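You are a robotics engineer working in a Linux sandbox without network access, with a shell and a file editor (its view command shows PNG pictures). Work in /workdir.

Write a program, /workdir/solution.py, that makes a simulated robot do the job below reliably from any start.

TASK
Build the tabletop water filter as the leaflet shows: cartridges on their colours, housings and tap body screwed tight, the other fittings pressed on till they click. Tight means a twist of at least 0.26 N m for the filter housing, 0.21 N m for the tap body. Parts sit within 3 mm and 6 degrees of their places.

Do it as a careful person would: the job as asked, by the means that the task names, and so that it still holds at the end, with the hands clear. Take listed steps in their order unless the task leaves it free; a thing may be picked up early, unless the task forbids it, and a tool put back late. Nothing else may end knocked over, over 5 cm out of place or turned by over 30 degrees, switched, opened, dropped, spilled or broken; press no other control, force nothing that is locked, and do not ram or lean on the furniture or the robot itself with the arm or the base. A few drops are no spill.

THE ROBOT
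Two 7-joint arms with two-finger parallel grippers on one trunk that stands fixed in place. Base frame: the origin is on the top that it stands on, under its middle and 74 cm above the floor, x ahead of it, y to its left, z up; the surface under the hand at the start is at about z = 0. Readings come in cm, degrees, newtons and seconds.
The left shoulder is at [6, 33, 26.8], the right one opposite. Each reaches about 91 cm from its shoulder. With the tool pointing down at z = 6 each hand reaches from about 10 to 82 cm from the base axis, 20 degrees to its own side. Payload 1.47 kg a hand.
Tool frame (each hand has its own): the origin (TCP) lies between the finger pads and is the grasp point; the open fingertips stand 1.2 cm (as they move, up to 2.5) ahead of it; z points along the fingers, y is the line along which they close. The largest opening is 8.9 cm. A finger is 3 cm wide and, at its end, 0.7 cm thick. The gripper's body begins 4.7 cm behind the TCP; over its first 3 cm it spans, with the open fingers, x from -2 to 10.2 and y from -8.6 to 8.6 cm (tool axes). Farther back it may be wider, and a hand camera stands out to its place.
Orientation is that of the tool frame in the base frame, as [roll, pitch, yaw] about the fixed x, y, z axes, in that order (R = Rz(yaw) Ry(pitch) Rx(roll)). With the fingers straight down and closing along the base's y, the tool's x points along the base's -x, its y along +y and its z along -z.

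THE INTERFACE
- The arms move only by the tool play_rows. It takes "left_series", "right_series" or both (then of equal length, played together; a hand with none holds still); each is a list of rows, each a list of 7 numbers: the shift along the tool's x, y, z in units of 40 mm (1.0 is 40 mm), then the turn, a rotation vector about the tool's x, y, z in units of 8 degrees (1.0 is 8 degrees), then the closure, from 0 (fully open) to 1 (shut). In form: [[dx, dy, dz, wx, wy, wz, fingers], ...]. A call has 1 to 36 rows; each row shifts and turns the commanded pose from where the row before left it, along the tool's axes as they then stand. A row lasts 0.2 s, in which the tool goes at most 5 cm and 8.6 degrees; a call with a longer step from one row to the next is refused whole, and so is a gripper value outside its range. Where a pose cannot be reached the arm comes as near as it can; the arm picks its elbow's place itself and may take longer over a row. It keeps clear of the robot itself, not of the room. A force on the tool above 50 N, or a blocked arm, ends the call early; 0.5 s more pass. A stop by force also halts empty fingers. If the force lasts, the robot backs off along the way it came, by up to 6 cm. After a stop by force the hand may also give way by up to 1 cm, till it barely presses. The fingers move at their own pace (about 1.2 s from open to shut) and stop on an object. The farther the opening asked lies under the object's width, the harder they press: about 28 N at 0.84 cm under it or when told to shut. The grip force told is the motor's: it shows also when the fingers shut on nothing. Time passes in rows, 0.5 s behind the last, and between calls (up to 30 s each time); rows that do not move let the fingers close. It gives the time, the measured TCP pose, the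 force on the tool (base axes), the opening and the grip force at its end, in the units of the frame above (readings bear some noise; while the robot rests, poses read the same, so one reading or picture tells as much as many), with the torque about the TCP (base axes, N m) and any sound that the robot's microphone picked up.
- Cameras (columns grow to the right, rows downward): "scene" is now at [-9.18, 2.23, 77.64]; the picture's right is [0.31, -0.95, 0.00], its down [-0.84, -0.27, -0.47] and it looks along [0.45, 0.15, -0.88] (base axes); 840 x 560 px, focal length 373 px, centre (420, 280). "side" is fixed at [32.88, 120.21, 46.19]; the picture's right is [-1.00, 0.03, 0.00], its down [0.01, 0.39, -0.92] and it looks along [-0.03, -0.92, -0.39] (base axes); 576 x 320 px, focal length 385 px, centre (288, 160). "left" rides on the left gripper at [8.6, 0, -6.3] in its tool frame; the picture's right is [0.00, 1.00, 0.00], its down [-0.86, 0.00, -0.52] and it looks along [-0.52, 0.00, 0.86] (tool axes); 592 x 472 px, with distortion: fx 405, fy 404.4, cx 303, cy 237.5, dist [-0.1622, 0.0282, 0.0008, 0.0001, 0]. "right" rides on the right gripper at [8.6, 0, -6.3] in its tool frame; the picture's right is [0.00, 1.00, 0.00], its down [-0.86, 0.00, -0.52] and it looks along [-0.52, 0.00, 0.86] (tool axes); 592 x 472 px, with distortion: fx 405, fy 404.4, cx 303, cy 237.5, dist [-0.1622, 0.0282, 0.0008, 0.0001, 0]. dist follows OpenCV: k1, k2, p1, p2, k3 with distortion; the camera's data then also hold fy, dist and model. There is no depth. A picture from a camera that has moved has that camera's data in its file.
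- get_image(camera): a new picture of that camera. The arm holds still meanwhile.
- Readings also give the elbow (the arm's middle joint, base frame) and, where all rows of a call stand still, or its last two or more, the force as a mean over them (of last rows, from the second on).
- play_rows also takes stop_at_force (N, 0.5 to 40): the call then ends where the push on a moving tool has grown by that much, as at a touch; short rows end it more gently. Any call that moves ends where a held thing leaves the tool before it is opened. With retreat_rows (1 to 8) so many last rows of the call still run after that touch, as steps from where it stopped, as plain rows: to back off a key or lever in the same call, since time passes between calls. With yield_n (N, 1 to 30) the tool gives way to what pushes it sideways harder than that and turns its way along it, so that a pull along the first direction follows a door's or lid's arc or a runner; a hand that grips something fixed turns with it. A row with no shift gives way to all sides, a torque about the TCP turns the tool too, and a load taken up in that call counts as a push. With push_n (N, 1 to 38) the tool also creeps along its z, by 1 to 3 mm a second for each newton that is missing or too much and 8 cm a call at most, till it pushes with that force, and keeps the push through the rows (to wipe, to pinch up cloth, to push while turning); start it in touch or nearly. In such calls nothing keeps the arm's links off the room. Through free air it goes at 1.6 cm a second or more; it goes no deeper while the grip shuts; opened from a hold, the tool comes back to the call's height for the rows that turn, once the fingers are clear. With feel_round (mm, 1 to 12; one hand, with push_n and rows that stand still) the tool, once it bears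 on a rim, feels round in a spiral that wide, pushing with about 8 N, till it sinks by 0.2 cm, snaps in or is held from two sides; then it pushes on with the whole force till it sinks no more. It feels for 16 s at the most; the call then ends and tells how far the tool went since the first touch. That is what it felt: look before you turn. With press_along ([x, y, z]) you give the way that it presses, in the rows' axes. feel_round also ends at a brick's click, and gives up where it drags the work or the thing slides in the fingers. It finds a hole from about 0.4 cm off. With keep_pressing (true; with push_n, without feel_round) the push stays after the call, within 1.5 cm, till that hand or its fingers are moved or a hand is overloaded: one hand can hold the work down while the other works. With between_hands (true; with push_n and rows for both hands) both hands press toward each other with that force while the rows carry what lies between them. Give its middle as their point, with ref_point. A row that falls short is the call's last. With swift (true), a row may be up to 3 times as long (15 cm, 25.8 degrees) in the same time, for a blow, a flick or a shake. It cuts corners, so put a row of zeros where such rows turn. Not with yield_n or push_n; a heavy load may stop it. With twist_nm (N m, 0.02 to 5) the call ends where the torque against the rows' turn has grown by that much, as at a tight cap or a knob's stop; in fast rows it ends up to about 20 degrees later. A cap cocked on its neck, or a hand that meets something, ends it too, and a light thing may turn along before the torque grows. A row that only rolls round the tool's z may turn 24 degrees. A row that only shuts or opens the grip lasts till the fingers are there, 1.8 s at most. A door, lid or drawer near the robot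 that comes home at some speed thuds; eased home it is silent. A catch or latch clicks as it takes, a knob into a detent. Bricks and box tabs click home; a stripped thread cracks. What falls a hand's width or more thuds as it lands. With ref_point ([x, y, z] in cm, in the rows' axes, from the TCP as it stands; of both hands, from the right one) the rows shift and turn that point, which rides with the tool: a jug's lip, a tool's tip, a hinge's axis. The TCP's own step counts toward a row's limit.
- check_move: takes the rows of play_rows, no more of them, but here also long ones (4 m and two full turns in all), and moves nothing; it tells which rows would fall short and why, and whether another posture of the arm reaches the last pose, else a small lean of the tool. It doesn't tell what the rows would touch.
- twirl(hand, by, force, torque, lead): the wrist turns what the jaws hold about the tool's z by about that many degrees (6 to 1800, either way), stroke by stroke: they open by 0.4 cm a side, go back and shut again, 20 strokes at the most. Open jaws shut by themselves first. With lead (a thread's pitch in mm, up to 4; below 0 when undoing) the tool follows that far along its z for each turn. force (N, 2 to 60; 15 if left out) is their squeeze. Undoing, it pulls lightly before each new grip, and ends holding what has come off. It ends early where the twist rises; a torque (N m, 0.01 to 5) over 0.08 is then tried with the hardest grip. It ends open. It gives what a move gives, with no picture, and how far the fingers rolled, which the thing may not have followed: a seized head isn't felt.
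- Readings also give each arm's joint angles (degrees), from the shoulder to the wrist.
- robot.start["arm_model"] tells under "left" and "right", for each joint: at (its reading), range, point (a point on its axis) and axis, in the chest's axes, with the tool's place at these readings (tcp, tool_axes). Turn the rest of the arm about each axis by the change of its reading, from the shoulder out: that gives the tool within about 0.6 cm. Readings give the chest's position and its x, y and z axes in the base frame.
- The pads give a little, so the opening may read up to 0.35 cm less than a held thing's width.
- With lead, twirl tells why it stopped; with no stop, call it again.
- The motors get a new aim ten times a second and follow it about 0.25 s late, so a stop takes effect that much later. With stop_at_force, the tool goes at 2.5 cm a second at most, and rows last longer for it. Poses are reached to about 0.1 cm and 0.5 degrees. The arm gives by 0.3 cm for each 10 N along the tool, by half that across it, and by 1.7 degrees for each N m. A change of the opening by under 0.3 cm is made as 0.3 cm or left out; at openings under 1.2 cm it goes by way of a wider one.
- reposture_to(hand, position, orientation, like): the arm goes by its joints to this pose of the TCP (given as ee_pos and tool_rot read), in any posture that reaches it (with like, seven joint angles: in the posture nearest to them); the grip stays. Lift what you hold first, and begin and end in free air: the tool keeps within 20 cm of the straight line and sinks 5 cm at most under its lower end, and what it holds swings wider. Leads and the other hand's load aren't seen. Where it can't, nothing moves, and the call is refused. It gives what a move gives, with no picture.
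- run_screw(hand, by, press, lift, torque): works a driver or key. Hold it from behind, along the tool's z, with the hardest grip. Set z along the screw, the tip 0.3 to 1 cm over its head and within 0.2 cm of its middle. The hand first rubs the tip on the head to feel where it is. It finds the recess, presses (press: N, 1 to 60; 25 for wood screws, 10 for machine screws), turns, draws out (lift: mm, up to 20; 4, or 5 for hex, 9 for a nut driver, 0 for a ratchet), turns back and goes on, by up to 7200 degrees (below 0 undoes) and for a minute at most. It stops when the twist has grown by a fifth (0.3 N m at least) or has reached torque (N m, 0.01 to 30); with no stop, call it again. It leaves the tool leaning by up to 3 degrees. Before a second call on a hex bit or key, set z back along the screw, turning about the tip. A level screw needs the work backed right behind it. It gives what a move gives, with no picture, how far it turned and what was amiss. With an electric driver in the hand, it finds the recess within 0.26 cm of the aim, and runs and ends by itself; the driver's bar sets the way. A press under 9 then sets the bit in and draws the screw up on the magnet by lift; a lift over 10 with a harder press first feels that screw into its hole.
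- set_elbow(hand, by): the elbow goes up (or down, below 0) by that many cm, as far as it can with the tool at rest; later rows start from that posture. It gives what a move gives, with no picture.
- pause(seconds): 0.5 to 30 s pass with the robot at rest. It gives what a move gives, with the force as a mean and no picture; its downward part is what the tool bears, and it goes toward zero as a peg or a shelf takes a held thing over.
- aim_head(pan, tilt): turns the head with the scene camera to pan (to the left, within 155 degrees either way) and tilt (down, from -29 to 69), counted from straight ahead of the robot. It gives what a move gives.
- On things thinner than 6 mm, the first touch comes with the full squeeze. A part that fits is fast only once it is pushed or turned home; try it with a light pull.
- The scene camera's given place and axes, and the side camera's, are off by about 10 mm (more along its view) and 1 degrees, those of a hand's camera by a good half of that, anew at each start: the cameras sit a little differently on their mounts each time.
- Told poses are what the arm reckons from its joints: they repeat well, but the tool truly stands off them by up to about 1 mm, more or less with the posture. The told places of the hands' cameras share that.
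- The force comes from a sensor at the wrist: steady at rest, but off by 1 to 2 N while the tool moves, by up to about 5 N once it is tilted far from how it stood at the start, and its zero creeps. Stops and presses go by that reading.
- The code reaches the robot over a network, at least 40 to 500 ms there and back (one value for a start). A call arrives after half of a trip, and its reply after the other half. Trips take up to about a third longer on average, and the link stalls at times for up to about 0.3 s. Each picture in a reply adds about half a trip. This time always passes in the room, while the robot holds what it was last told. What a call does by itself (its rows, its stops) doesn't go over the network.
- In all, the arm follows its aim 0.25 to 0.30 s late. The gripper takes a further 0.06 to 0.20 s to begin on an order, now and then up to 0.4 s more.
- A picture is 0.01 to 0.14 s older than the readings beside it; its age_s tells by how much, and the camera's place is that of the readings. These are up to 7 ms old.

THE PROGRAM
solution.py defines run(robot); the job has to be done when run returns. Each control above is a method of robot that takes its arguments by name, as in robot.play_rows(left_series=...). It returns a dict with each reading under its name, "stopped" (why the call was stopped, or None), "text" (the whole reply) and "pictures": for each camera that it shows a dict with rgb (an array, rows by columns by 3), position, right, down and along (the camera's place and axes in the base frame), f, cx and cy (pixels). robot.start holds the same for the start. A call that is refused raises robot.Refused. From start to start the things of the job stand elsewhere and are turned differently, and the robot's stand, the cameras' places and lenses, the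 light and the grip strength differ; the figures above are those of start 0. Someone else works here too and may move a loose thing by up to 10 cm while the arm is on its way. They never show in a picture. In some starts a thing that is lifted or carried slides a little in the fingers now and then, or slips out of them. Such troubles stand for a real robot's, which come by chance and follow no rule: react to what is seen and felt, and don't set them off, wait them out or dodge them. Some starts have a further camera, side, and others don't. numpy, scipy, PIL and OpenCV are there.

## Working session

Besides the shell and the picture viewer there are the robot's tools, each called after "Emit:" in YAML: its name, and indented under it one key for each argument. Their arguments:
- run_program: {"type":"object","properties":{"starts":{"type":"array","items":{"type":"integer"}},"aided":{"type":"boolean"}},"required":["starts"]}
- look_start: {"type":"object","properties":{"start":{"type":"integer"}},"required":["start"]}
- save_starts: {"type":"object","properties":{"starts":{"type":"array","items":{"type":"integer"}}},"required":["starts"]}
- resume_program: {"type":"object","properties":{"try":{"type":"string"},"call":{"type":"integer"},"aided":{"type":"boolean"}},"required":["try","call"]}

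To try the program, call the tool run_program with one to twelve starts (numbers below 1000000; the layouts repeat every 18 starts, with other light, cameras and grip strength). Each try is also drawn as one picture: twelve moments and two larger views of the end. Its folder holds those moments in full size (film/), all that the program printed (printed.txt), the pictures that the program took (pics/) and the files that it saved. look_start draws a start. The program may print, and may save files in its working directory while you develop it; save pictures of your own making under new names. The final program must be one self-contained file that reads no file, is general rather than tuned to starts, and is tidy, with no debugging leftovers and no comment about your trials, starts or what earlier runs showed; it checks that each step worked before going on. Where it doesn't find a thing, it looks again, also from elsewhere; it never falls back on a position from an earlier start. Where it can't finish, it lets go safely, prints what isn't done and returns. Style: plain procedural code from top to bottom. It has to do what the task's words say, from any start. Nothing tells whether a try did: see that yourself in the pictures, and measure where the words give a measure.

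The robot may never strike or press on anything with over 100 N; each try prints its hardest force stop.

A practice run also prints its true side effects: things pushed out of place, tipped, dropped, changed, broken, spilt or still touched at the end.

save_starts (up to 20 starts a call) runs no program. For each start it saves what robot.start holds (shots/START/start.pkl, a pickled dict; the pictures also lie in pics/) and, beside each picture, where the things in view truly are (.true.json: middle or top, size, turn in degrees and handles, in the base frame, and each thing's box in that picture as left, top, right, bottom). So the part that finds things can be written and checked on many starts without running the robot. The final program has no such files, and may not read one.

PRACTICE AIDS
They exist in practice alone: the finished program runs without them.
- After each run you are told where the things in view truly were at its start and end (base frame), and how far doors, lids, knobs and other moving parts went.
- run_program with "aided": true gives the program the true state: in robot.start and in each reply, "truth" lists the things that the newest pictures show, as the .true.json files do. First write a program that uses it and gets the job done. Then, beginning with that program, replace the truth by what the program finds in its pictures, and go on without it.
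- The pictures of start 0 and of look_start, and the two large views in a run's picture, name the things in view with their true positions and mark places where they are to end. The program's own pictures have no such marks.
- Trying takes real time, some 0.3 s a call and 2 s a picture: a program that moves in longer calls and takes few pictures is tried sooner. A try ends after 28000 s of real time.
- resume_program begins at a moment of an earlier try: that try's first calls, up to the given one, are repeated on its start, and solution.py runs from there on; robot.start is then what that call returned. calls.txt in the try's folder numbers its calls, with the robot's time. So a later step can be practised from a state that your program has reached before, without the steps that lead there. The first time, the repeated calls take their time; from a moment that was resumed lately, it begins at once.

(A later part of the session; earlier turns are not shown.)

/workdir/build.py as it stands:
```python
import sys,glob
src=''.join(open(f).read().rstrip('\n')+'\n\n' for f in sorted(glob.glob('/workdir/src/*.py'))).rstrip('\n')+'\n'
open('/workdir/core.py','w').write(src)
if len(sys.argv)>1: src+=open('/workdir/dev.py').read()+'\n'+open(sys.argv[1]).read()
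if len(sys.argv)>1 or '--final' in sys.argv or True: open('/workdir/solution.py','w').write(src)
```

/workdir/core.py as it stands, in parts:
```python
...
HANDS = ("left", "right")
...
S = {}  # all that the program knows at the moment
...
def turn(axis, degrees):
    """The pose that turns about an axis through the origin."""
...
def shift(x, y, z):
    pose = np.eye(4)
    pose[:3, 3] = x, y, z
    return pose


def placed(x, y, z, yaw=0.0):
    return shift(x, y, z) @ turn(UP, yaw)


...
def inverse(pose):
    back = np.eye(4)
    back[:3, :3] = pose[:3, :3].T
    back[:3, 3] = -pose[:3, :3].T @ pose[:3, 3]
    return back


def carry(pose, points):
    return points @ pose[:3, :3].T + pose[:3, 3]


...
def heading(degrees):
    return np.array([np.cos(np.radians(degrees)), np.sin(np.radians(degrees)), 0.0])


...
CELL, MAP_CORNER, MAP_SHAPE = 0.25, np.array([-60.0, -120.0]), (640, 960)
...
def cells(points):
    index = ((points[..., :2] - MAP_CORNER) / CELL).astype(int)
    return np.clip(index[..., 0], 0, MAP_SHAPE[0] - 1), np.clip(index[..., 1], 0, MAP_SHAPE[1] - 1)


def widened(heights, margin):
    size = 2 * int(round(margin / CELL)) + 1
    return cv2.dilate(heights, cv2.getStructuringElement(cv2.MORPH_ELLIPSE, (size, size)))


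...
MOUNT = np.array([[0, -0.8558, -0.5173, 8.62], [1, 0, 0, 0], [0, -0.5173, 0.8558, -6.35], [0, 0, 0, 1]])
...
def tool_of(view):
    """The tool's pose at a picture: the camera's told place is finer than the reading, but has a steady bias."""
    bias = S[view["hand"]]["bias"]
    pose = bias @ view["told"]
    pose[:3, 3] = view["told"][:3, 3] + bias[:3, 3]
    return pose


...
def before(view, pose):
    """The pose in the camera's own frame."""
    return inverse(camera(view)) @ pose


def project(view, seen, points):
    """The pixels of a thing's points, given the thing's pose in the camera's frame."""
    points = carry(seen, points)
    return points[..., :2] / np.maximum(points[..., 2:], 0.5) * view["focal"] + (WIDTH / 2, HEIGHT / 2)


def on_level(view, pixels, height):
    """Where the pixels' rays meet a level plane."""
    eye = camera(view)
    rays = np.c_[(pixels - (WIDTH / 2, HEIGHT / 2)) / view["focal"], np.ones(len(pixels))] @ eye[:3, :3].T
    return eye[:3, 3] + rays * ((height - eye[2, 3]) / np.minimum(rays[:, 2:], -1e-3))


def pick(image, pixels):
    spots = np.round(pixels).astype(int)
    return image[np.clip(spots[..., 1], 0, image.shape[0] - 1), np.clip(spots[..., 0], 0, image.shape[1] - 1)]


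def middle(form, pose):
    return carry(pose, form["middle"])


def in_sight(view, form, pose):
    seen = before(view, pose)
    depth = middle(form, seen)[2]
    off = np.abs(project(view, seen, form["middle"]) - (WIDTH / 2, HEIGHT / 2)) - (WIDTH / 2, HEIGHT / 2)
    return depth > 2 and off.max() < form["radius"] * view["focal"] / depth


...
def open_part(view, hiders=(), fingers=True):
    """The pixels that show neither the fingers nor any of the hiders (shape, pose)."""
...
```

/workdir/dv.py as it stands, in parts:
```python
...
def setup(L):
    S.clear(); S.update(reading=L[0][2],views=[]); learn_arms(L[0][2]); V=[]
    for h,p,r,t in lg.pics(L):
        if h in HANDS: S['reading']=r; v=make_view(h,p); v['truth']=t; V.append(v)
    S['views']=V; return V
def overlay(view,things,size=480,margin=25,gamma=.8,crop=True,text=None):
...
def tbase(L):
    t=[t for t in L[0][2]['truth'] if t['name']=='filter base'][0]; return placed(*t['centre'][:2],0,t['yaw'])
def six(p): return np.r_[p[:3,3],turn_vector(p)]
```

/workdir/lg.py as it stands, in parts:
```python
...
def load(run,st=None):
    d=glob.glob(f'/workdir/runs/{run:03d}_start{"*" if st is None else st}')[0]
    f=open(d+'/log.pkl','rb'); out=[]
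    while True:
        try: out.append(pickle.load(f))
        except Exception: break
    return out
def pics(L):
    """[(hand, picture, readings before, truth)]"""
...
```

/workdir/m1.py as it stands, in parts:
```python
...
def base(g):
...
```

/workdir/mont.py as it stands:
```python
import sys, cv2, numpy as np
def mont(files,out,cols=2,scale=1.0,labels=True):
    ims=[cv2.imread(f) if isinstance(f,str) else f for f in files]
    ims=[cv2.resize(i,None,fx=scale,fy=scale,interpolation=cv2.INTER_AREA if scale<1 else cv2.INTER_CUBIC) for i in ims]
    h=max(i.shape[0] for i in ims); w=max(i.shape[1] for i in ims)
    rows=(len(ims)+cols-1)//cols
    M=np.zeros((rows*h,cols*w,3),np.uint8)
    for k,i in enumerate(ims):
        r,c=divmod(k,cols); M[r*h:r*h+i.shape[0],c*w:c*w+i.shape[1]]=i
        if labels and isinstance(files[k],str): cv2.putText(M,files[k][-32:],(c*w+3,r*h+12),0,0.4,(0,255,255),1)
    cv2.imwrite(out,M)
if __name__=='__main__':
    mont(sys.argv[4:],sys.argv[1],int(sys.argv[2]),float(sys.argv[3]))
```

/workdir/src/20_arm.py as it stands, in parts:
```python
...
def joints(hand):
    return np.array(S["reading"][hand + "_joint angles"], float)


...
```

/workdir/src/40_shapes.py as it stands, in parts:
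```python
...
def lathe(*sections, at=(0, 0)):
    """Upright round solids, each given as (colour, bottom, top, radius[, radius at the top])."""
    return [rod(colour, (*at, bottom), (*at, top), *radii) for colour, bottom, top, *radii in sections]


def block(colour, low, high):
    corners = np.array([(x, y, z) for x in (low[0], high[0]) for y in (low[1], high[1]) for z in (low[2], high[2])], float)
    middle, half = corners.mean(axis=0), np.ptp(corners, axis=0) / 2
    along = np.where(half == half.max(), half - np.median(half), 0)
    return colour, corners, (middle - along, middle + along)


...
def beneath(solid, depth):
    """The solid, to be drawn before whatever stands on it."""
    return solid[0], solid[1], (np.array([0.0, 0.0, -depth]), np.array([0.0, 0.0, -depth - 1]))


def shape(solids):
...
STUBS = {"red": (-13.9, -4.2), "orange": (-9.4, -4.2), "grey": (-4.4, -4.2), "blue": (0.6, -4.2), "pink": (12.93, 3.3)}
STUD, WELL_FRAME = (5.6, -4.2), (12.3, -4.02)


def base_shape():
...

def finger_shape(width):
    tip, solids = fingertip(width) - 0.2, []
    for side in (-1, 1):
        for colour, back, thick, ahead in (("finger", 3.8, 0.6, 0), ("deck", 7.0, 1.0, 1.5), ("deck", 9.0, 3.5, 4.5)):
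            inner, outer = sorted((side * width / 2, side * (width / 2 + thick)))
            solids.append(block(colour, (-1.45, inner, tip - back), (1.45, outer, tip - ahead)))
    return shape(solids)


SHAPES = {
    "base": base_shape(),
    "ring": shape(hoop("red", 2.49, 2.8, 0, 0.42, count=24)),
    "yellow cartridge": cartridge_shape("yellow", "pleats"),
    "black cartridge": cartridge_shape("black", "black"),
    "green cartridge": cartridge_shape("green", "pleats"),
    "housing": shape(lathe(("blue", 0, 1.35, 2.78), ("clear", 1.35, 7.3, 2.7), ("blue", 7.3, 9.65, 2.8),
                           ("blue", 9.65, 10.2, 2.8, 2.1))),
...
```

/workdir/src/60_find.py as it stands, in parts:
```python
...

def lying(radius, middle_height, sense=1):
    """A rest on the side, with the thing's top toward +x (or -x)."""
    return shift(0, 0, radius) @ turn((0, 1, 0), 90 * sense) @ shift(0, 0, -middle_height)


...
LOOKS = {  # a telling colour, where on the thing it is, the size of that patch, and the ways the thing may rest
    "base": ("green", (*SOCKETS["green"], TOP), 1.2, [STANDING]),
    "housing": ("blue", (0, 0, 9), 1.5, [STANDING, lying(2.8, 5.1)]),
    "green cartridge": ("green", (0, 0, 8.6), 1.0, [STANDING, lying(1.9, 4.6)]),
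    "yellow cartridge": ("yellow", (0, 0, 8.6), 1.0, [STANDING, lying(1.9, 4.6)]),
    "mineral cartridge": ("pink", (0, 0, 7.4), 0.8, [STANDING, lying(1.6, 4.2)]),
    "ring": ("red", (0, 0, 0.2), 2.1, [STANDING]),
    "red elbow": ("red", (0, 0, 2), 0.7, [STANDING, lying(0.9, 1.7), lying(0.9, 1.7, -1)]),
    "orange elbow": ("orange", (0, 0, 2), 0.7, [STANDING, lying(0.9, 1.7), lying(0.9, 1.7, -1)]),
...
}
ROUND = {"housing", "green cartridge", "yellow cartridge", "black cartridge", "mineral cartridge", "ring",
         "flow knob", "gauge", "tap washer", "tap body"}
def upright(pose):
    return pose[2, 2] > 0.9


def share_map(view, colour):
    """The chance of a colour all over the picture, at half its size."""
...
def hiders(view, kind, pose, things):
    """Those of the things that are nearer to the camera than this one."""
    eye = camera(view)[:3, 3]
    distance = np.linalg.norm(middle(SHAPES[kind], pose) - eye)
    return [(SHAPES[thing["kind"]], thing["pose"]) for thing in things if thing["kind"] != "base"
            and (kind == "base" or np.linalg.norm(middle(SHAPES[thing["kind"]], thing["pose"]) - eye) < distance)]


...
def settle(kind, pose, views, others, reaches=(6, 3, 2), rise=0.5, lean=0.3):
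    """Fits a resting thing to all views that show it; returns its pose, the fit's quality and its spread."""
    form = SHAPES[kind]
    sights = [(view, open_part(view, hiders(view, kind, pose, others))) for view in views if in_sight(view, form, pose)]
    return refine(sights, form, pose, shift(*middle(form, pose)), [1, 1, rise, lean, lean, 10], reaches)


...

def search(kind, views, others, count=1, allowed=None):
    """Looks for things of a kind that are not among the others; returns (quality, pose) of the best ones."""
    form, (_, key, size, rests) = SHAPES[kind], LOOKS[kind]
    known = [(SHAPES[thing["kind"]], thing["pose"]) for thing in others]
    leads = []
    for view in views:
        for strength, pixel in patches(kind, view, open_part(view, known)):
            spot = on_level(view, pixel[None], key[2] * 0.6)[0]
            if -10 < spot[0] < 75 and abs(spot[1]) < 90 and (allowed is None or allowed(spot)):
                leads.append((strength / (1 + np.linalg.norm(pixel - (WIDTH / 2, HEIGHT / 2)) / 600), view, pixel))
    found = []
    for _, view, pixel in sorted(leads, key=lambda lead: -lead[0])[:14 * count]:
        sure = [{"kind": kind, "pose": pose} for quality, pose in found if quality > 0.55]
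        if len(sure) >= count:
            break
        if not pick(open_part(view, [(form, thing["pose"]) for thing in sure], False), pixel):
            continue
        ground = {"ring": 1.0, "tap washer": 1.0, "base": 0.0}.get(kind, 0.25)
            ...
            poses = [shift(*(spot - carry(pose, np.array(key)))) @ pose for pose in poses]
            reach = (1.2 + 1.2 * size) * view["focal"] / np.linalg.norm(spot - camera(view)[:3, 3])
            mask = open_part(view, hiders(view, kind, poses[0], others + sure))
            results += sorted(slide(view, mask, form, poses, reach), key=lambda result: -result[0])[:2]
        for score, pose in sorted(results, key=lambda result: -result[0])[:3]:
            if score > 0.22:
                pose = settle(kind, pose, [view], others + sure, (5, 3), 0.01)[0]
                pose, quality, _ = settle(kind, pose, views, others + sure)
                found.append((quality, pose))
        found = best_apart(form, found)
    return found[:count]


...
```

View /workdir/v/a.png

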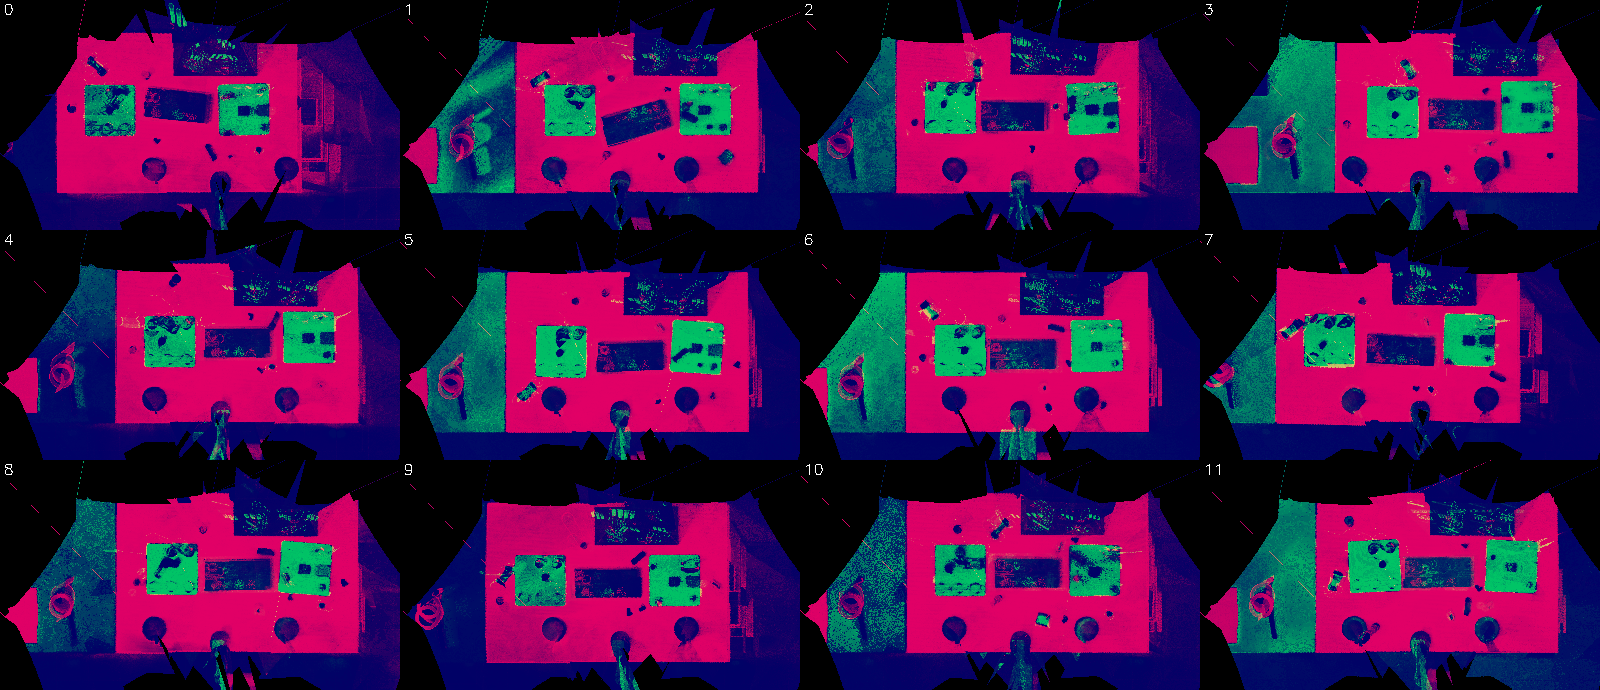

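```bash
cd /workdir
python3 - <<'EOF'
import re
s=open('/workdir/src/40_shapes.py').read()
s=s.replace('''def finger_shape(width):''','''def tray_shape(fittings):
    corners = np.array([(*(heading(a)[:2] * 1.3 + np.sign(heading(a)[:2]) * 11.35), z)
                        for a in np.arange(5, 360, 10) for z in (0, 0.75)])
    return shape([beneath(("tray", corners, None), 200)] + fittings)


def finger_shape(width):''')
s=s.replace('''    "base": base_shape(),
''','''    "base": base_shape(),
    "ring tray": tray_shape([block("tray", (-11.8, y - 0.25, 0.5), (11.8, y + 0.25, 1.2)) for y in (-10.05, -7.65)]),
    "peg tray": tray_shape([block("tray", (6.45, y - 0.25, 0.5), (11.05, y + 0.25, 1.2)) for y in (-9.7, -8.1)]
                           + lathe(("grey", 0.5, 5.55, 0.69), at=(10.7, 8.55))
                           + [lathe(("grey", 0.5, 1.55, 0.48), at=at)[0] for at in PEGS]),
''')
s=s.replace('''STUD, WELL_FRAME = (5.6, -4.2), (12.3, -4.02)
''','''STUD, WELL_FRAME = (5.6, -4.2), (12.3, -4.02)
PEGS = [(4.0, 8.55), (-9.0, 8.55), (-9.0, -0.4), (-9.55, -8.4), (-4.05, -8.4)]  # on the right tray; the first bears the spout
''')
open('/workdir/src/40_shapes.py','w').write(s)
EOF
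cat > src/65_room.py <<'EOF'

# ---------------------------------------------------------------- the room

GROUND = np.stack([*np.meshgrid(*(MAP_CORNER[k] + CELL * (np.arange(0, MAP_SHAPE[k], 2) + 1) for k in (0, 1)), indexing="ij"),
                   np.zeros((MAP_SHAPE[0] // 2, MAP_SHAPE[1] // 2))], axis=-1)  # the table's plane, every half cm
TRAYS = ("ring tray", "peg tray")
FEET = ((0, 0), (6, 33), (6, -33))


def ground_share(views, colour):
    """For each spot of GROUND: the chance that one of the views shows this colour there."""
    share = np.zeros(GROUND.shape[:2], np.float32)
    for view in views:
        seen = before(view, np.eye(4))
        pixels = project(view, seen, GROUND)
        shown = pick(open_part(view), pixels) & (carry(seen, GROUND)[..., 2] > 5)
        share = np.maximum(share, shown * pick(share_map(view, colour), pixels / 2))
    return share


def best_match(values, inside, around, allowed):
    """The spot of GROUND, and its score, where values are high within one pattern and low within the other."""
    score = cv2.filter2D(values, -1, (inside / inside.sum() - around / around.sum()).astype(np.float32))
    score[~allowed] = -1
    return score.max(), GROUND[np.unravel_index(score.argmax(), score.shape)]


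def learn_room(views, base):
    """Finds the table, the leaflet and the trays."""
    wood, grey = ground_share(views, "wood"), ground_share(views, "tray")
    x, y = GROUND[..., 0], GROUND[..., 1]
    _, labels, stats, _ = cv2.connectedComponentsWithStats(
        cv2.morphologyEx((wood > 0.7).astype(np.uint8), cv2.MORPH_OPEN, np.ones((5, 5), np.uint8)))
    top = labels == 1 + stats[1:, cv2.CC_STAT_AREA].argmax()
    rows, columns = np.flatnonzero(top.sum(axis=1) > 100), np.flatnonzero(top.sum(axis=0) > 40)
    near, far, right, left = x[rows[0], 0], x[rows[-1], 0], y[0, columns[0]], y[0, columns[-1]]
    table = (x > near) & (x < far) & (y > right) & (y < left)

    u, v = np.meshgrid(np.arange(-25, 25.1, 0.5), np.arange(-25, 25.1, 0.5), indexing="ij")
    foot = (u > 0) & (u < 16) & (np.abs(v) < 21)
    _, (front, centre, _) = best_match(1 - wood, foot, (u > -2) & (u < 16) & (np.abs(v) < 23) & ~foot, table & (x > 40))
    leaflet = (x > front - 0.3) & (np.abs(y - centre) < 21.4)
    heights = np.where(leaflet, np.clip(0.6 + 1.45 * (x - front), 0, 29), 0)
    heights[(y > left + 10) | (y < right - 10)] = 15
    heights[x > max(far, front + 19) + 2] = 200
    feet = np.min([np.hypot(x - a, y - b) for a, b in FEET], axis=0) < 6.5
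    heights[feet] = 1.5
    S["furniture"] = cv2.resize(heights.astype(np.float32), MAP_SHAPE[::-1], interpolation=cv2.INTER_NEAREST)
    S["table"], S["bare"] = table & ~leaflet & ~feet, top & table

    for kind, side in zip(TRAYS, (1, -1)):
        finds = []
        for yaw in range(-20, 21, 4):
            (cos, sin, _), allowed = heading(yaw), table & (side * (y - base[1, 3]) > 15)
            size = np.maximum(np.abs(cos * u + sin * v), np.abs(cos * v - sin * u))
            score, spot = best_match(grey - wood, size < 12.6, (size > 12.7) & (size < 14.5), allowed)
            finds.append((score, placed(*spot, yaw - 90)))
        pose = settle(kind, max(finds, key=lambda find: find[0])[1], views, [], (12, 8, 4, 2), 0.01, 0.01)[0]
        S["things"].append({"kind": kind, "pose": pose})


def on_ground(mask, point):
    row, column = cells(point)
    return mask[row // 2, column // 2]


def stamp(heights, form, pose):
    """Raises the height map to hold a thing."""
    points = carry(pose, form["points"])
    spots = ((points[:, 1::-1] - MAP_CORNER[::-1]) / CELL - 0.5)
    low = np.clip(spots.min(axis=0).astype(int) - 1, 0, None)
    window = heights[low[1]:int(spots[:, 1].max()) + 3, low[0]:int(spots[:, 0].max()) + 3]
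    layers = []
    for first, last in form["spans"]:
        z = points[first:last, 2]
        levels = np.linspace(z.min(), z.max(), 2 if upright(pose) else 9)
        layers += [(top, spots[first:last][z >= bottom] - low) for bottom, top in zip(levels, levels[1:])]
    patch = np.zeros(window.shape, np.float32)
    for top, corners in sorted(layers, key=lambda layer: layer[0]):
        cv2.fillConvexPoly(patch, cv2.convexHull(np.round(corners * 16).astype(np.int32)), float(top), shift=4)
    np.maximum(window, patch, out=window)


def height_map(things):
    heights = S["furniture"].copy()
    for thing in things:
        stamp(heights, SHAPES[thing["kind"]], thing["pose"])
    return heights


def map_room(things):
    """The height map of the room with these things in it, widened for fingers, gripper, travel and arm."""
    heights = height_map(things)
    wide = widened(heights, 2)
    return {"exact": heights, "near": widened(heights, 0.5), "wide": wide, "widest": widened(wide, 3)}
EOF
python3 - <<'EOF'
s=open('/workdir/src/60_find.py').read()
s=s.replace('''for thing in things if thing["kind"] != "base"
            and (kind == "base" or np''','''for thing in things if thing["kind"] not in FLAT
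            and (kind in FLAT or np''')
s=s.replace('''ROUND = {''','''FLAT = {"base", "ring tray", "peg tray"}  # other things stand on these
ROUND = {''')
s=s.replace('''    known = [(SHAPES[thing["kind"]], thing["pose"]) for thing in others]
''','''    known = [(SHAPES[thing["kind"]], thing["pose"]) for thing in others if thing["kind"] not in TRAYS]
''')
open('/workdir/src/60_find.py','w').write(s)
EOF
python3 build.py; cat >> dv.py <<'EOF'
def setup6(st):
    L=lg.load(6,st); V=setup(L); b,c=pickle.load(open('/workdir/c6.pkl','rb'))[st]
    for h in HANDS: S[h].update(c[h])
    S['things']=[{'kind':'base','pose':b}]; return L,V,b
def mapimg(H,scale=12):
    im=cv2.applyColorMap(np.clip(np.sqrt(np.maximum(H,0)/scale)*255,0,255).astype(np.uint8),cv2.COLORMAP_TURBO)
    return np.ascontiguousarray(im[160:560,200:860][::-1,::-1])
EOF
cat > t8.py <<'EOF'
from dv import *
import sys
ims=[]
for st in range(12):
    L,V,b=setup6(st); t0=time.process_time(); learn_room(V,b); t1=time.process_time()
    tr=S['things'][2]['pose']; p,q,sp=settle('spout',tr@shift(*PEGS[0],.5),V,[],(8,4,2),.01)
    print(st,'%.1fs'%(t1-t0),[six(t['pose'])[[0,1,5]].round(1) for t in S['things'][1:]],'spout',six(inverse(tr)@p)[[0,1,5]].round(2),round(q,2))
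    v=min([v for v in V[:8] if in_sight(v,SHAPES['spout'],p)],key=lambda v:np.linalg.norm(project(v,before(v,tr),np.zeros(3))-(360,230)))
    ims.append(overlay(v,[(SHAPES['spout'],p),(SHAPES['peg tray'],tr)],400,12))
mont(ims,'v/a.png',4)
EOF
rm -f v/*.png; python3 t8.py
```

```text
0 0.7s [array([ 35.1,  55. , -90. ]), array([ 35.5, -11.7, -88.3])] spout [3.93 8.45 0.31] 0.49
1 0.7s [array([ 35.1,  25.1, -89.8]), array([ 35.6, -42.3, -90.1])] spout [3.9  8.48 0.74] 0.51
2 0.7s [array([ 36.3,  35.4, -90.2]), array([ 36. , -36.1, -87.4])] spout [ 3.84  8.56 -0.34] 0.47
3 0.7s [array([ 34.1,  13.9, -90.2]), array([ 36.7, -53.2, -88.9])] spout [3.98 8.45 0.54] 0.53
4 0.7s [array([ 34.5,  25.3, -90.1]), array([ 36.6, -44.1, -89.7])] spout [ 3.96  8.47 -0.28] 0.47
5 0.7s [array([ 29.5,  29.5, -90.9]), array([ 31.5, -38.1, -94.2])] spout [3.95 8.48 0.83] 0.5
6 0.7s [array([ 30.1,  30.1, -90.1]), array([ 32.2, -38.2, -89.1])] spout [4.19 8.51 0.09] 0.46
7 0.7s [array([ 35.5,  45.7, -90.2]), array([ 35.5, -24.3, -91.5])] spout [ 3.98  8.53 -0.1 ] 0.57
8 0.7s [array([ 35.7,  23.8, -90. ]), array([ 36. , -42.3, -94.6])] spout [ 3.96  8.55 -0.04] 0.47
9 0.7s [array([ 30.,  40., -90.]), array([ 30.1, -27. , -89.9])] spout [ 3.96  8.56 -0.35] 0.46
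10 0.7s [array([ 35.1,  30. , -89.9]), array([ 35.1, -37. , -90. ])] spout [ 4.09  8.6  -0.53] 0.47
11 0.7s [array([ 37.3,  22.9, -88.1]), array([ 37. , -45.3, -92.5])] spout [ 3.73  8.66 -0.85] 0.46
```

View /workdir/v/a.png

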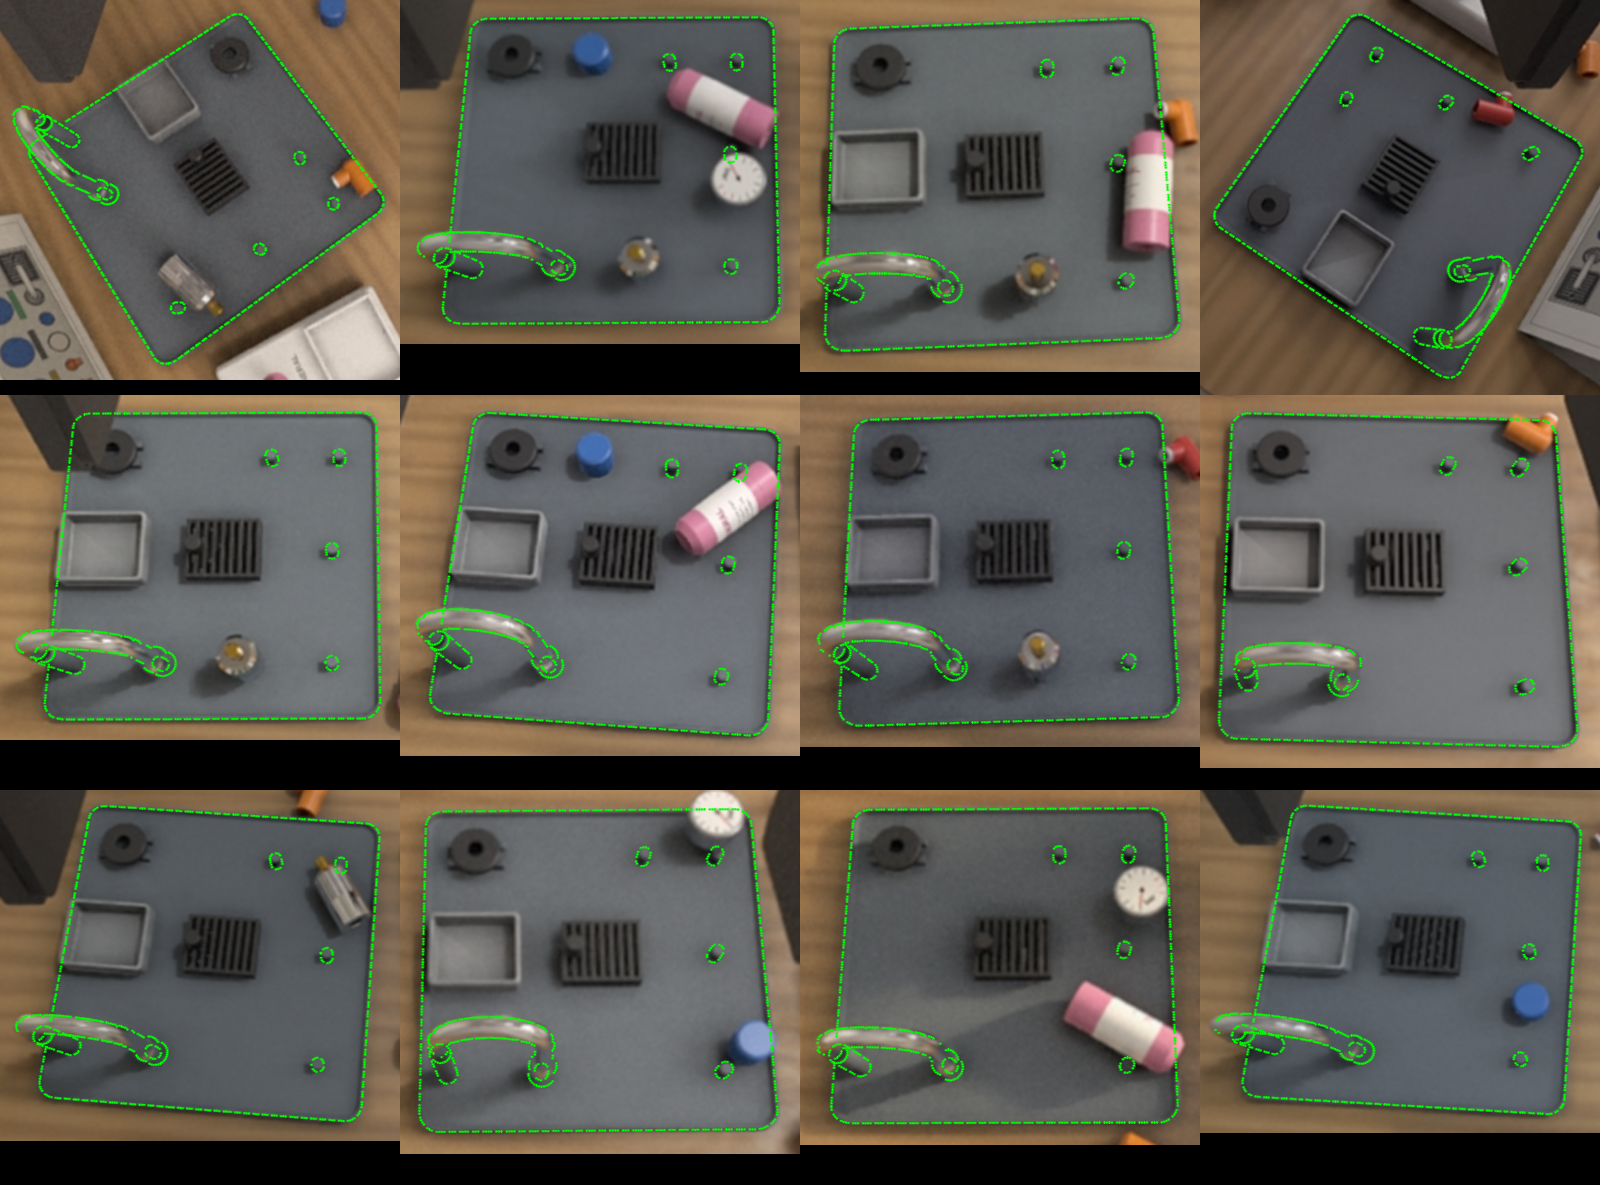

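```bash
cd /workdir; python3 - <<'EOF'
s=open('/workdir/src/60_find.py').read()
s=s.replace('''def search(kind, views, others, count=1, allowed=None):''','''def search(kind, views, others, count=1):''')
s=s.replace('''            spot = on_level(view, pixel[None], key[2] * 0.6)[0]
            if -10 < spot[0] < 75 and abs(spot[1]) < 90 and (allowed is None or allowed(spot)):
''','''            if any(on_ground(S["table"], on_level(view, pixel[None], height)[0]) for height in (1, key[2])):
''')
s=s.replace('''                found.append((quality, pose))
        found = best_apart''','''                if on_ground(S["table"], middle(form, pose)):
                    found.append((quality, pose))
        found = best_apart''')
s=s.replace('''def lying(radius, middle_height, sense=1):
    """A rest on the side, with the thing's top toward +x (or -x)."""
    return shift(0, 0, radius) @ turn((0, 1, 0), 90 * sense) @ shift(0, 0, -middle_height)
''','''def lying(radius, middle_height, roll=0):
    """A rest on the side, with the thing's top toward +x."""
    return shift(0, 0, radius) @ turn((0, 1, 0), 90) @ placed(0, 0, -middle_height, roll)
''')
s=s.replace('lying(0.9, 1.7), lying(0.9, 1.7, -1)]','lying(0.9, 1.7, 6), lying(0.9, 1.7, 174)]')
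open('/workdir/src/60_find.py','w').write(s)
EOF
python3 build.py; cat > t5.py <<'EOF'
from dv import *
import sys
TN={'housing':'filter housing','ring':'sealing ring','gauge':'pressure gauge'}
ims=[]; ALL={}
for st in map(int,sys.argv[2:]):
    L,V,b=setup6(st); T=L[0][2]['truth']; t0=time.process_time(); learn_room(V,b); things=S['things']; line='%d'%st
    p,q,sp=settle('spout',things[2]['pose']@shift(*PEGS[0],.5),V,[],(8,4,2),.01); things.append({'kind':'spout','pose':p,'q':q})
    for kind in list(LOOKS)[1:-1]:
        F=search(kind,V,things,3 if kind in('ring','housing') else 1); line+=' |'+kind[:5]
        for q,p in F:
            c=middle(SHAPES[kind],p); d=[np.linalg.norm(c-t['centre']) for t in T if t['name']==TN.get(kind,kind)]
            line+=' %.2f'%q+('(%.1f)'%min(d) if d and min(d)>.3 else '')
            things.append({'kind':kind,'pose':p,'q':q})
            if kind in('tap body','mineral cartridge') or q<.45 or (d and min(d)>.4):
                v=min([v for v in V if in_sight(v,SHAPES[kind],p)],key=lambda v:np.linalg.norm(project(v,before(v,p),SHAPES[kind]['middle'])-(360,230))); ims.append(overlay(v,[(SHAPES[kind],p)],160,12,text='%d %s %.2f'%(st,kind[:6],q)))
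    print(line,'%.0fs'%(time.process_time()-t0)); pickle.dump({k:S[k] for k in('things','furniture','table','bare')},open('/tmp/w%d.pkl'%st,'wb'))
mont(ims,'v/%s.png'%sys.argv[1],10)
EOF
rm -f v/*.png; export OMP_NUM_THREADS=1 OPENBLAS_NUM_THREADS=1; python3 t5.py a 0 1 2 3 4 5 > /tmp/o1 & python3 t5.py b 6 7 8 9 10 11 > /tmp/o2; wait; cat /tmp/o1 /tmp/o2; python3 -c "
from mont import mont; mont(['v/a.png','v/b.png'],'v/c.png',1,1,False)"
```

```text
0 |housi 0.66 0.55 0.53 |green 0.80 |yello 0.68 |miner 0.74 |ring 0.78 0.76 0.75 |red e 0.69 |orang 0.73 |flow  0.64 |gauge 0.58 |drip  0.70 |black 0.27(93.3) |tap w 0.64 |tap b 0.48 |drip  0.63 9s
1 |housi 0.77(0.3) 0.63 0.55 |green 0.67 |yello 0.62 |miner 0.56 |ring 0.77 0.72 0.72 |red e 0.63 |orang 0.59 |flow  0.63 |gauge 0.60 |drip  0.66 |black 0.77 |tap w 0.54 |tap b 0.52 |drip  0.53 7s
2 |housi 0.62 0.54 0.53 |green 0.70 |yello 0.71 |miner 0.75 |ring 0.74 0.73 0.70 |red e 0.61 |orang 0.52(0.3) |flow  0.50 |gauge 0.48 |drip  0.76 |black 0.80 |tap w 0.57 |tap b 0.41 |drip  0.65 10s
3 |housi 0.68 0.61 0.59 |green 0.70 |yello 0.72 |miner 0.76 |ring 0.76 0.75 0.74 |red e 0.74 |orang 0.76 |flow  0.70 |gauge 0.56 |drip  0.60 |black 0.83 |tap w 0.57 |tap b 0.58 |drip  0.66 4s
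4 |housi 0.66 0.58 0.55 |green 0.74 |yello 0.73 |miner 0.61 |ring 0.71 0.67 0.65 |red e 0.63 |orang 0.57(0.3) |flow  0.54 |gauge 0.55 |drip  0.79 |black 0.81 |tap w 0.63 |tap b 0.47 |drip  0.67 6s
5 |housi 0.70 0.49 0.41 |green 0.67 |yello 0.59 |miner 0.76 |ring 0.67 0.63 0.63 |red e 0.63 |orang 0.64 |flow  0.70 |gauge 0.62 |drip  0.76 |black 0.80 |tap w 0.65 |tap b 0.60 |drip  0.65 6s
6 |housi 0.73 0.47 0.43 |green 0.66 |yello 0.62 |miner 0.71 |ring 0.71 0.67 0.64 |red e 0.58(0.4) |orang 0.60 |flow  0.67 |gauge 0.58 |drip  0.66 |black 0.84 |tap w 0.59 |tap b 0.46 |drip  0.55 8s
7 |housi 0.46 0.41(0.6) 0.35(0.7) |green 0.41(0.8) |yello 0.47(0.4) |miner 0.71 |ring 0.61(0.6) 0.42(1.1) 0.37(0.9) |red e 0.39 |orang 0.62 |flow  0.46 |gauge 0.42 |drip  0.67(1.1) |black 0.50 |tap w 0.60 |tap b 0.49 |drip  0.53(0.3) 15s
8 |housi 0.53 0.49 0.44 |green 0.55 |yello 0.58 |miner 0.67 |ring 0.73 0.70 0.65 |red e 0.65(0.3) |orang 0.54(0.3) |flow  0.67 |gauge 0.60 |drip  0.71 |black 0.75 |tap w 0.60 |tap b 0.63 |drip  0.68 8s
9 |housi 0.67 0.58 0.56 |green 0.75 |yello 0.69 |miner 0.71 |ring 0.75 0.71 0.65 |red e 0.67 |orang 0.50 |flow  0.61 |gauge 0.61 |drip  0.64 |black 0.86 |tap w 0.61 |tap b 0.53 |drip  0.57 6s
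10 |housi 0.64 0.57 0.56 |green 0.65 |yello 0.59 |miner 0.79 |ring 0.73 0.71 0.69 |red e 0.61 |orang 0.63 |flow  0.71 |gauge 0.61 |drip  0.71 |black 0.78 |tap w 0.62 |tap b 0.57 |drip  0.58 4s
11 |housi 0.76 0.53 0.49 |green 0.64 |yello 0.61 |miner 0.59 |ring 0.73 0.71 0.71 |red e 0.49(0.4) |orang 0.53 |flow  0.46 |gauge 0.62 |drip  0.74 |black 0.73 |tap w 0.55 |tap b 0.53 |drip  0.60 11s
```

View /workdir/v/c.png

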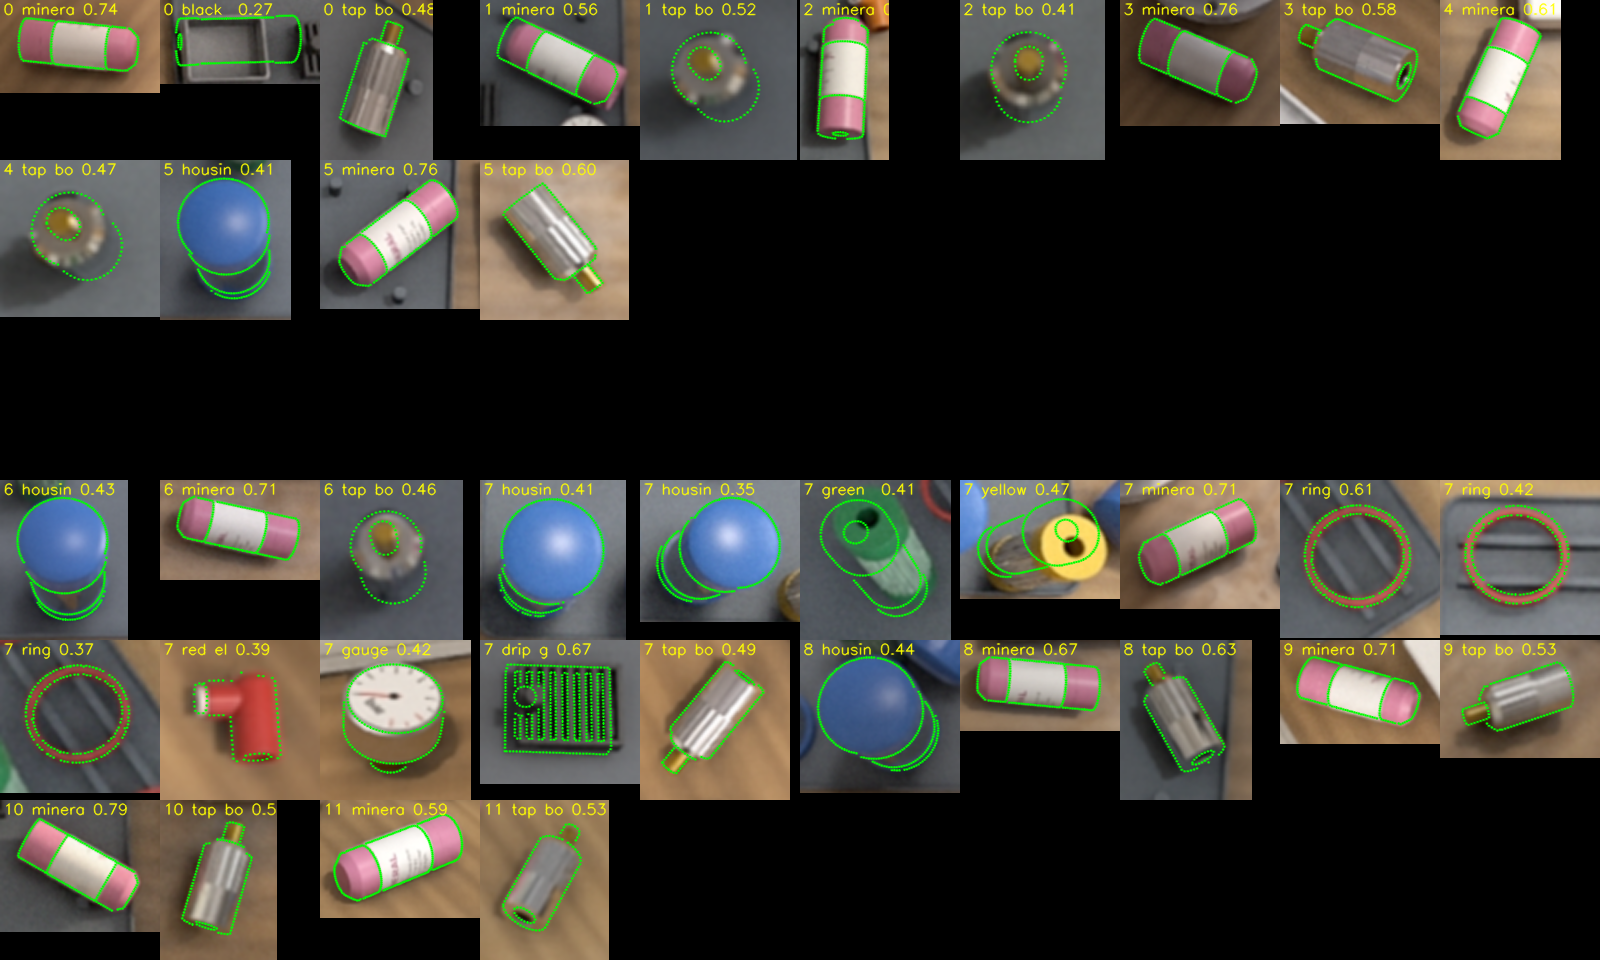

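```bash
cd /workdir; cat > t9.py <<'EOF'
from dv import *
for st in (7,6,8):
    L,V,b=setup6(st); P=lg.pics(L)
    print(st,[six(inverse(MOUNT)@S[h]['mount']).round(2) for h in HANDS])
    for v,(h,p,r,t) in zip(V,P):
        d=six(inverse(v['read'])@tool_of(v)); q=settle('base',b,[v],[],(2,))[1] if in_sight(v,SHAPES['base'],b) else -1
        if h=='left' or st==7: print(' ',h,round(p['age_s'],2),d.round(2),round(q,2))
    ts=[r['t'] for n,k,r,c in L[1:] if not isinstance(r,str) and 't' in r]; print(np.diff(ts)[:8].round(2))
EOF
python3 t9.py
```

```text
7 [array([ 0.28,  0.79,  0.38,  0.68, -0.82,  0.33]), array([ 0.47,  0.64, -0.22,  0.16, -0.1 ,  0.2 ])]
  right 0.03 [-0.    0.01 -0.04 -0.03  0.07  0.02] -1
  left 0.03 [ 0.04  0.    0.04 -0.09 -0.06 -0.03] 0.15
  left 0.04 [-0.05  0.05  0.05  0.15  0.19  0.05] 0.21
  left 0.02 [ 0.   -0.   -0.    0.    0.08 -0.01] 0.19
  left 0.04 [ 0.01  0.01  0.   -0.04  0.02  0.06] -1
  right 0.03 [ 0.01 -0.01 -0.01  0.04 -0.01  0.01] 0.0
  right 0.03 [ 0.03 -0.05 -0.02 -0.05  0.07 -0.  ] 0.52
  right 0.04 [ 0.02 -0.02  0.01  0.06  0.05 -0.04] 0.59
  right 0.04 [-0.01  0.05  0.03 -0.06  0.14 -0.  ] 0.65
  right 0.04 [ 0.02 -0.01  0.    0.01  0.03  0.05] 0.46
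  right 0.04 [-0.01  0.01  0.02 -0.02  0.02 -0.06] 0.47
  left 0.04 [ 0.02 -0.04 -0.05 -0.17  0.11  0.03] 0.65
  left 0.03 [-0.01 -0.01  0.01 -0.   -0.01  0.05] 0.78
  left 0.04 [ 0.01 -0.02 -0.01 -0.    0.01 -0.11] 0.68
[1.1 4.  1.9 2.8 2.8 3.5 3.6 2.9]
6 [array([ 0.45, -0.91,  0.3 ,  0.28, -0.13,  0.1 ]), array([-0.63, -0.17,  0.15,  0.26,  0.07,  0.59])]
  left 0.12 [ 0.01 -0.01 -0.03 -0.    0.05  0.2 ] 0.65
  left 0.1 [ 0.03  0.03  0.    0.06 -0.    0.03] 0.58
  left 0.12 [ 0.05 -0.   -0.09  0.05  0.12 -0.01] 0.0
  left 0.11 [-0.01 -0.01 -0.   -0.   -0.   -0.01] -1
  left 0.11 [ 0.    0.    0.   -0.14  0.1   0.  ] 0.66
  left 0.1 [-0.02  0.01  0.01  0.04  0.04  0.07] 0.79
  left 0.12 [ 0.    0.02  0.03  0.02  0.01 -0.14] 0.72
[1.1 2.5 2.7 2.6 2.7 2.7 2.7 2.9]
8 [array([-0.49,  0.38,  0.71,  0.21, -0.2 , -0.66]), array([-0.23,  0.71, -0.19, -0.3 ,  0.53,  0.09])]
  left 0.02 [ 0.02  0.01  0.02 -0.06 -0.07  0.16] 0.7
  left 0.02 [-0.01 -0.01  0.01 -0.02  0.08  0.03] 0.46
  left 0.04 [-0.02  0.07 -0.02  0.35  0.18  0.08] 0.0
  left 0.04 [ 0.01  0.01  0.   -0.    0.   -0.  ] -1
  left 0.02 [-0.1   0.11  0.01 -0.26  0.3   0.06] 0.67
  left 0.04 [-0.    0.   -0.02 -0.06 -0.01 -0.01] 0.77
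  left 0.03 [ 0.    0.   -0.01  0.01 -0.03 -0.18] 0.69
[2.6 2.9 2.1 2.8 3.6 2.9 3.6 3.5]
```

```bash
cd /workdir; cat > t9.py <<'EOF'
from dv import *
L,V,b=setup6(7); ims=[]
for k in (1,2,3,9,10,11):
    v=V[k]; ims.append(overlay(v,[(SHAPES['base'],b),(finger_shape(v['opening']),tool_of(v))],640,crop=False,text=str(k)))
    print(k,six(inverse(b)@settle('base',b,[v],[],(16,8,4,2),.01,.01)[0]).round(2), joints(v['hand']) is None or lg.pics(L)[k][2][v['hand']+'_joint angles'])
mont(ims,'v/a.png',3)
print(six(inverse(tbase(L))@b))
EOF
rm -f v/*.png; python3 t9.py
```

```text
1 [ 0.02  0.54 -0.    0.    0.    0.13] [14.7, -34.0, 27.9, 120.7, 20.6, 72.8, -17.7]
2 [-0.71 -0.21  0.    0.    0.    0.21] [-12.7, -29.4, 8.9, 121.5, 6.0, 69.7, -5.1]
3 [ 0.02  0.04 -0.   -0.   -0.   -0.76] [-39.3, -29.4, -11.1, 121.3, -7.6, 69.7, 6.7]
9 [ 0.05 -0.02  0.01  0.    0.    1.2 ] [13.2, 7.3, 48.7, 114.2, -6.2, 61.0, -105.4]
10 [0.07 0.   0.   0.   0.   1.26] [28.3, 6.0, 32.9, 114.0, -3.8, 61.0, 112.6]
11 [ 0.02  0.    0.   -0.   -0.   -0.06] [14.5, -27.6, 27.0, 143.6, 13.6, 62.3, -11.9]
[-0.19  0.25 -0.04  0.11 -0.21 -0.72]
```

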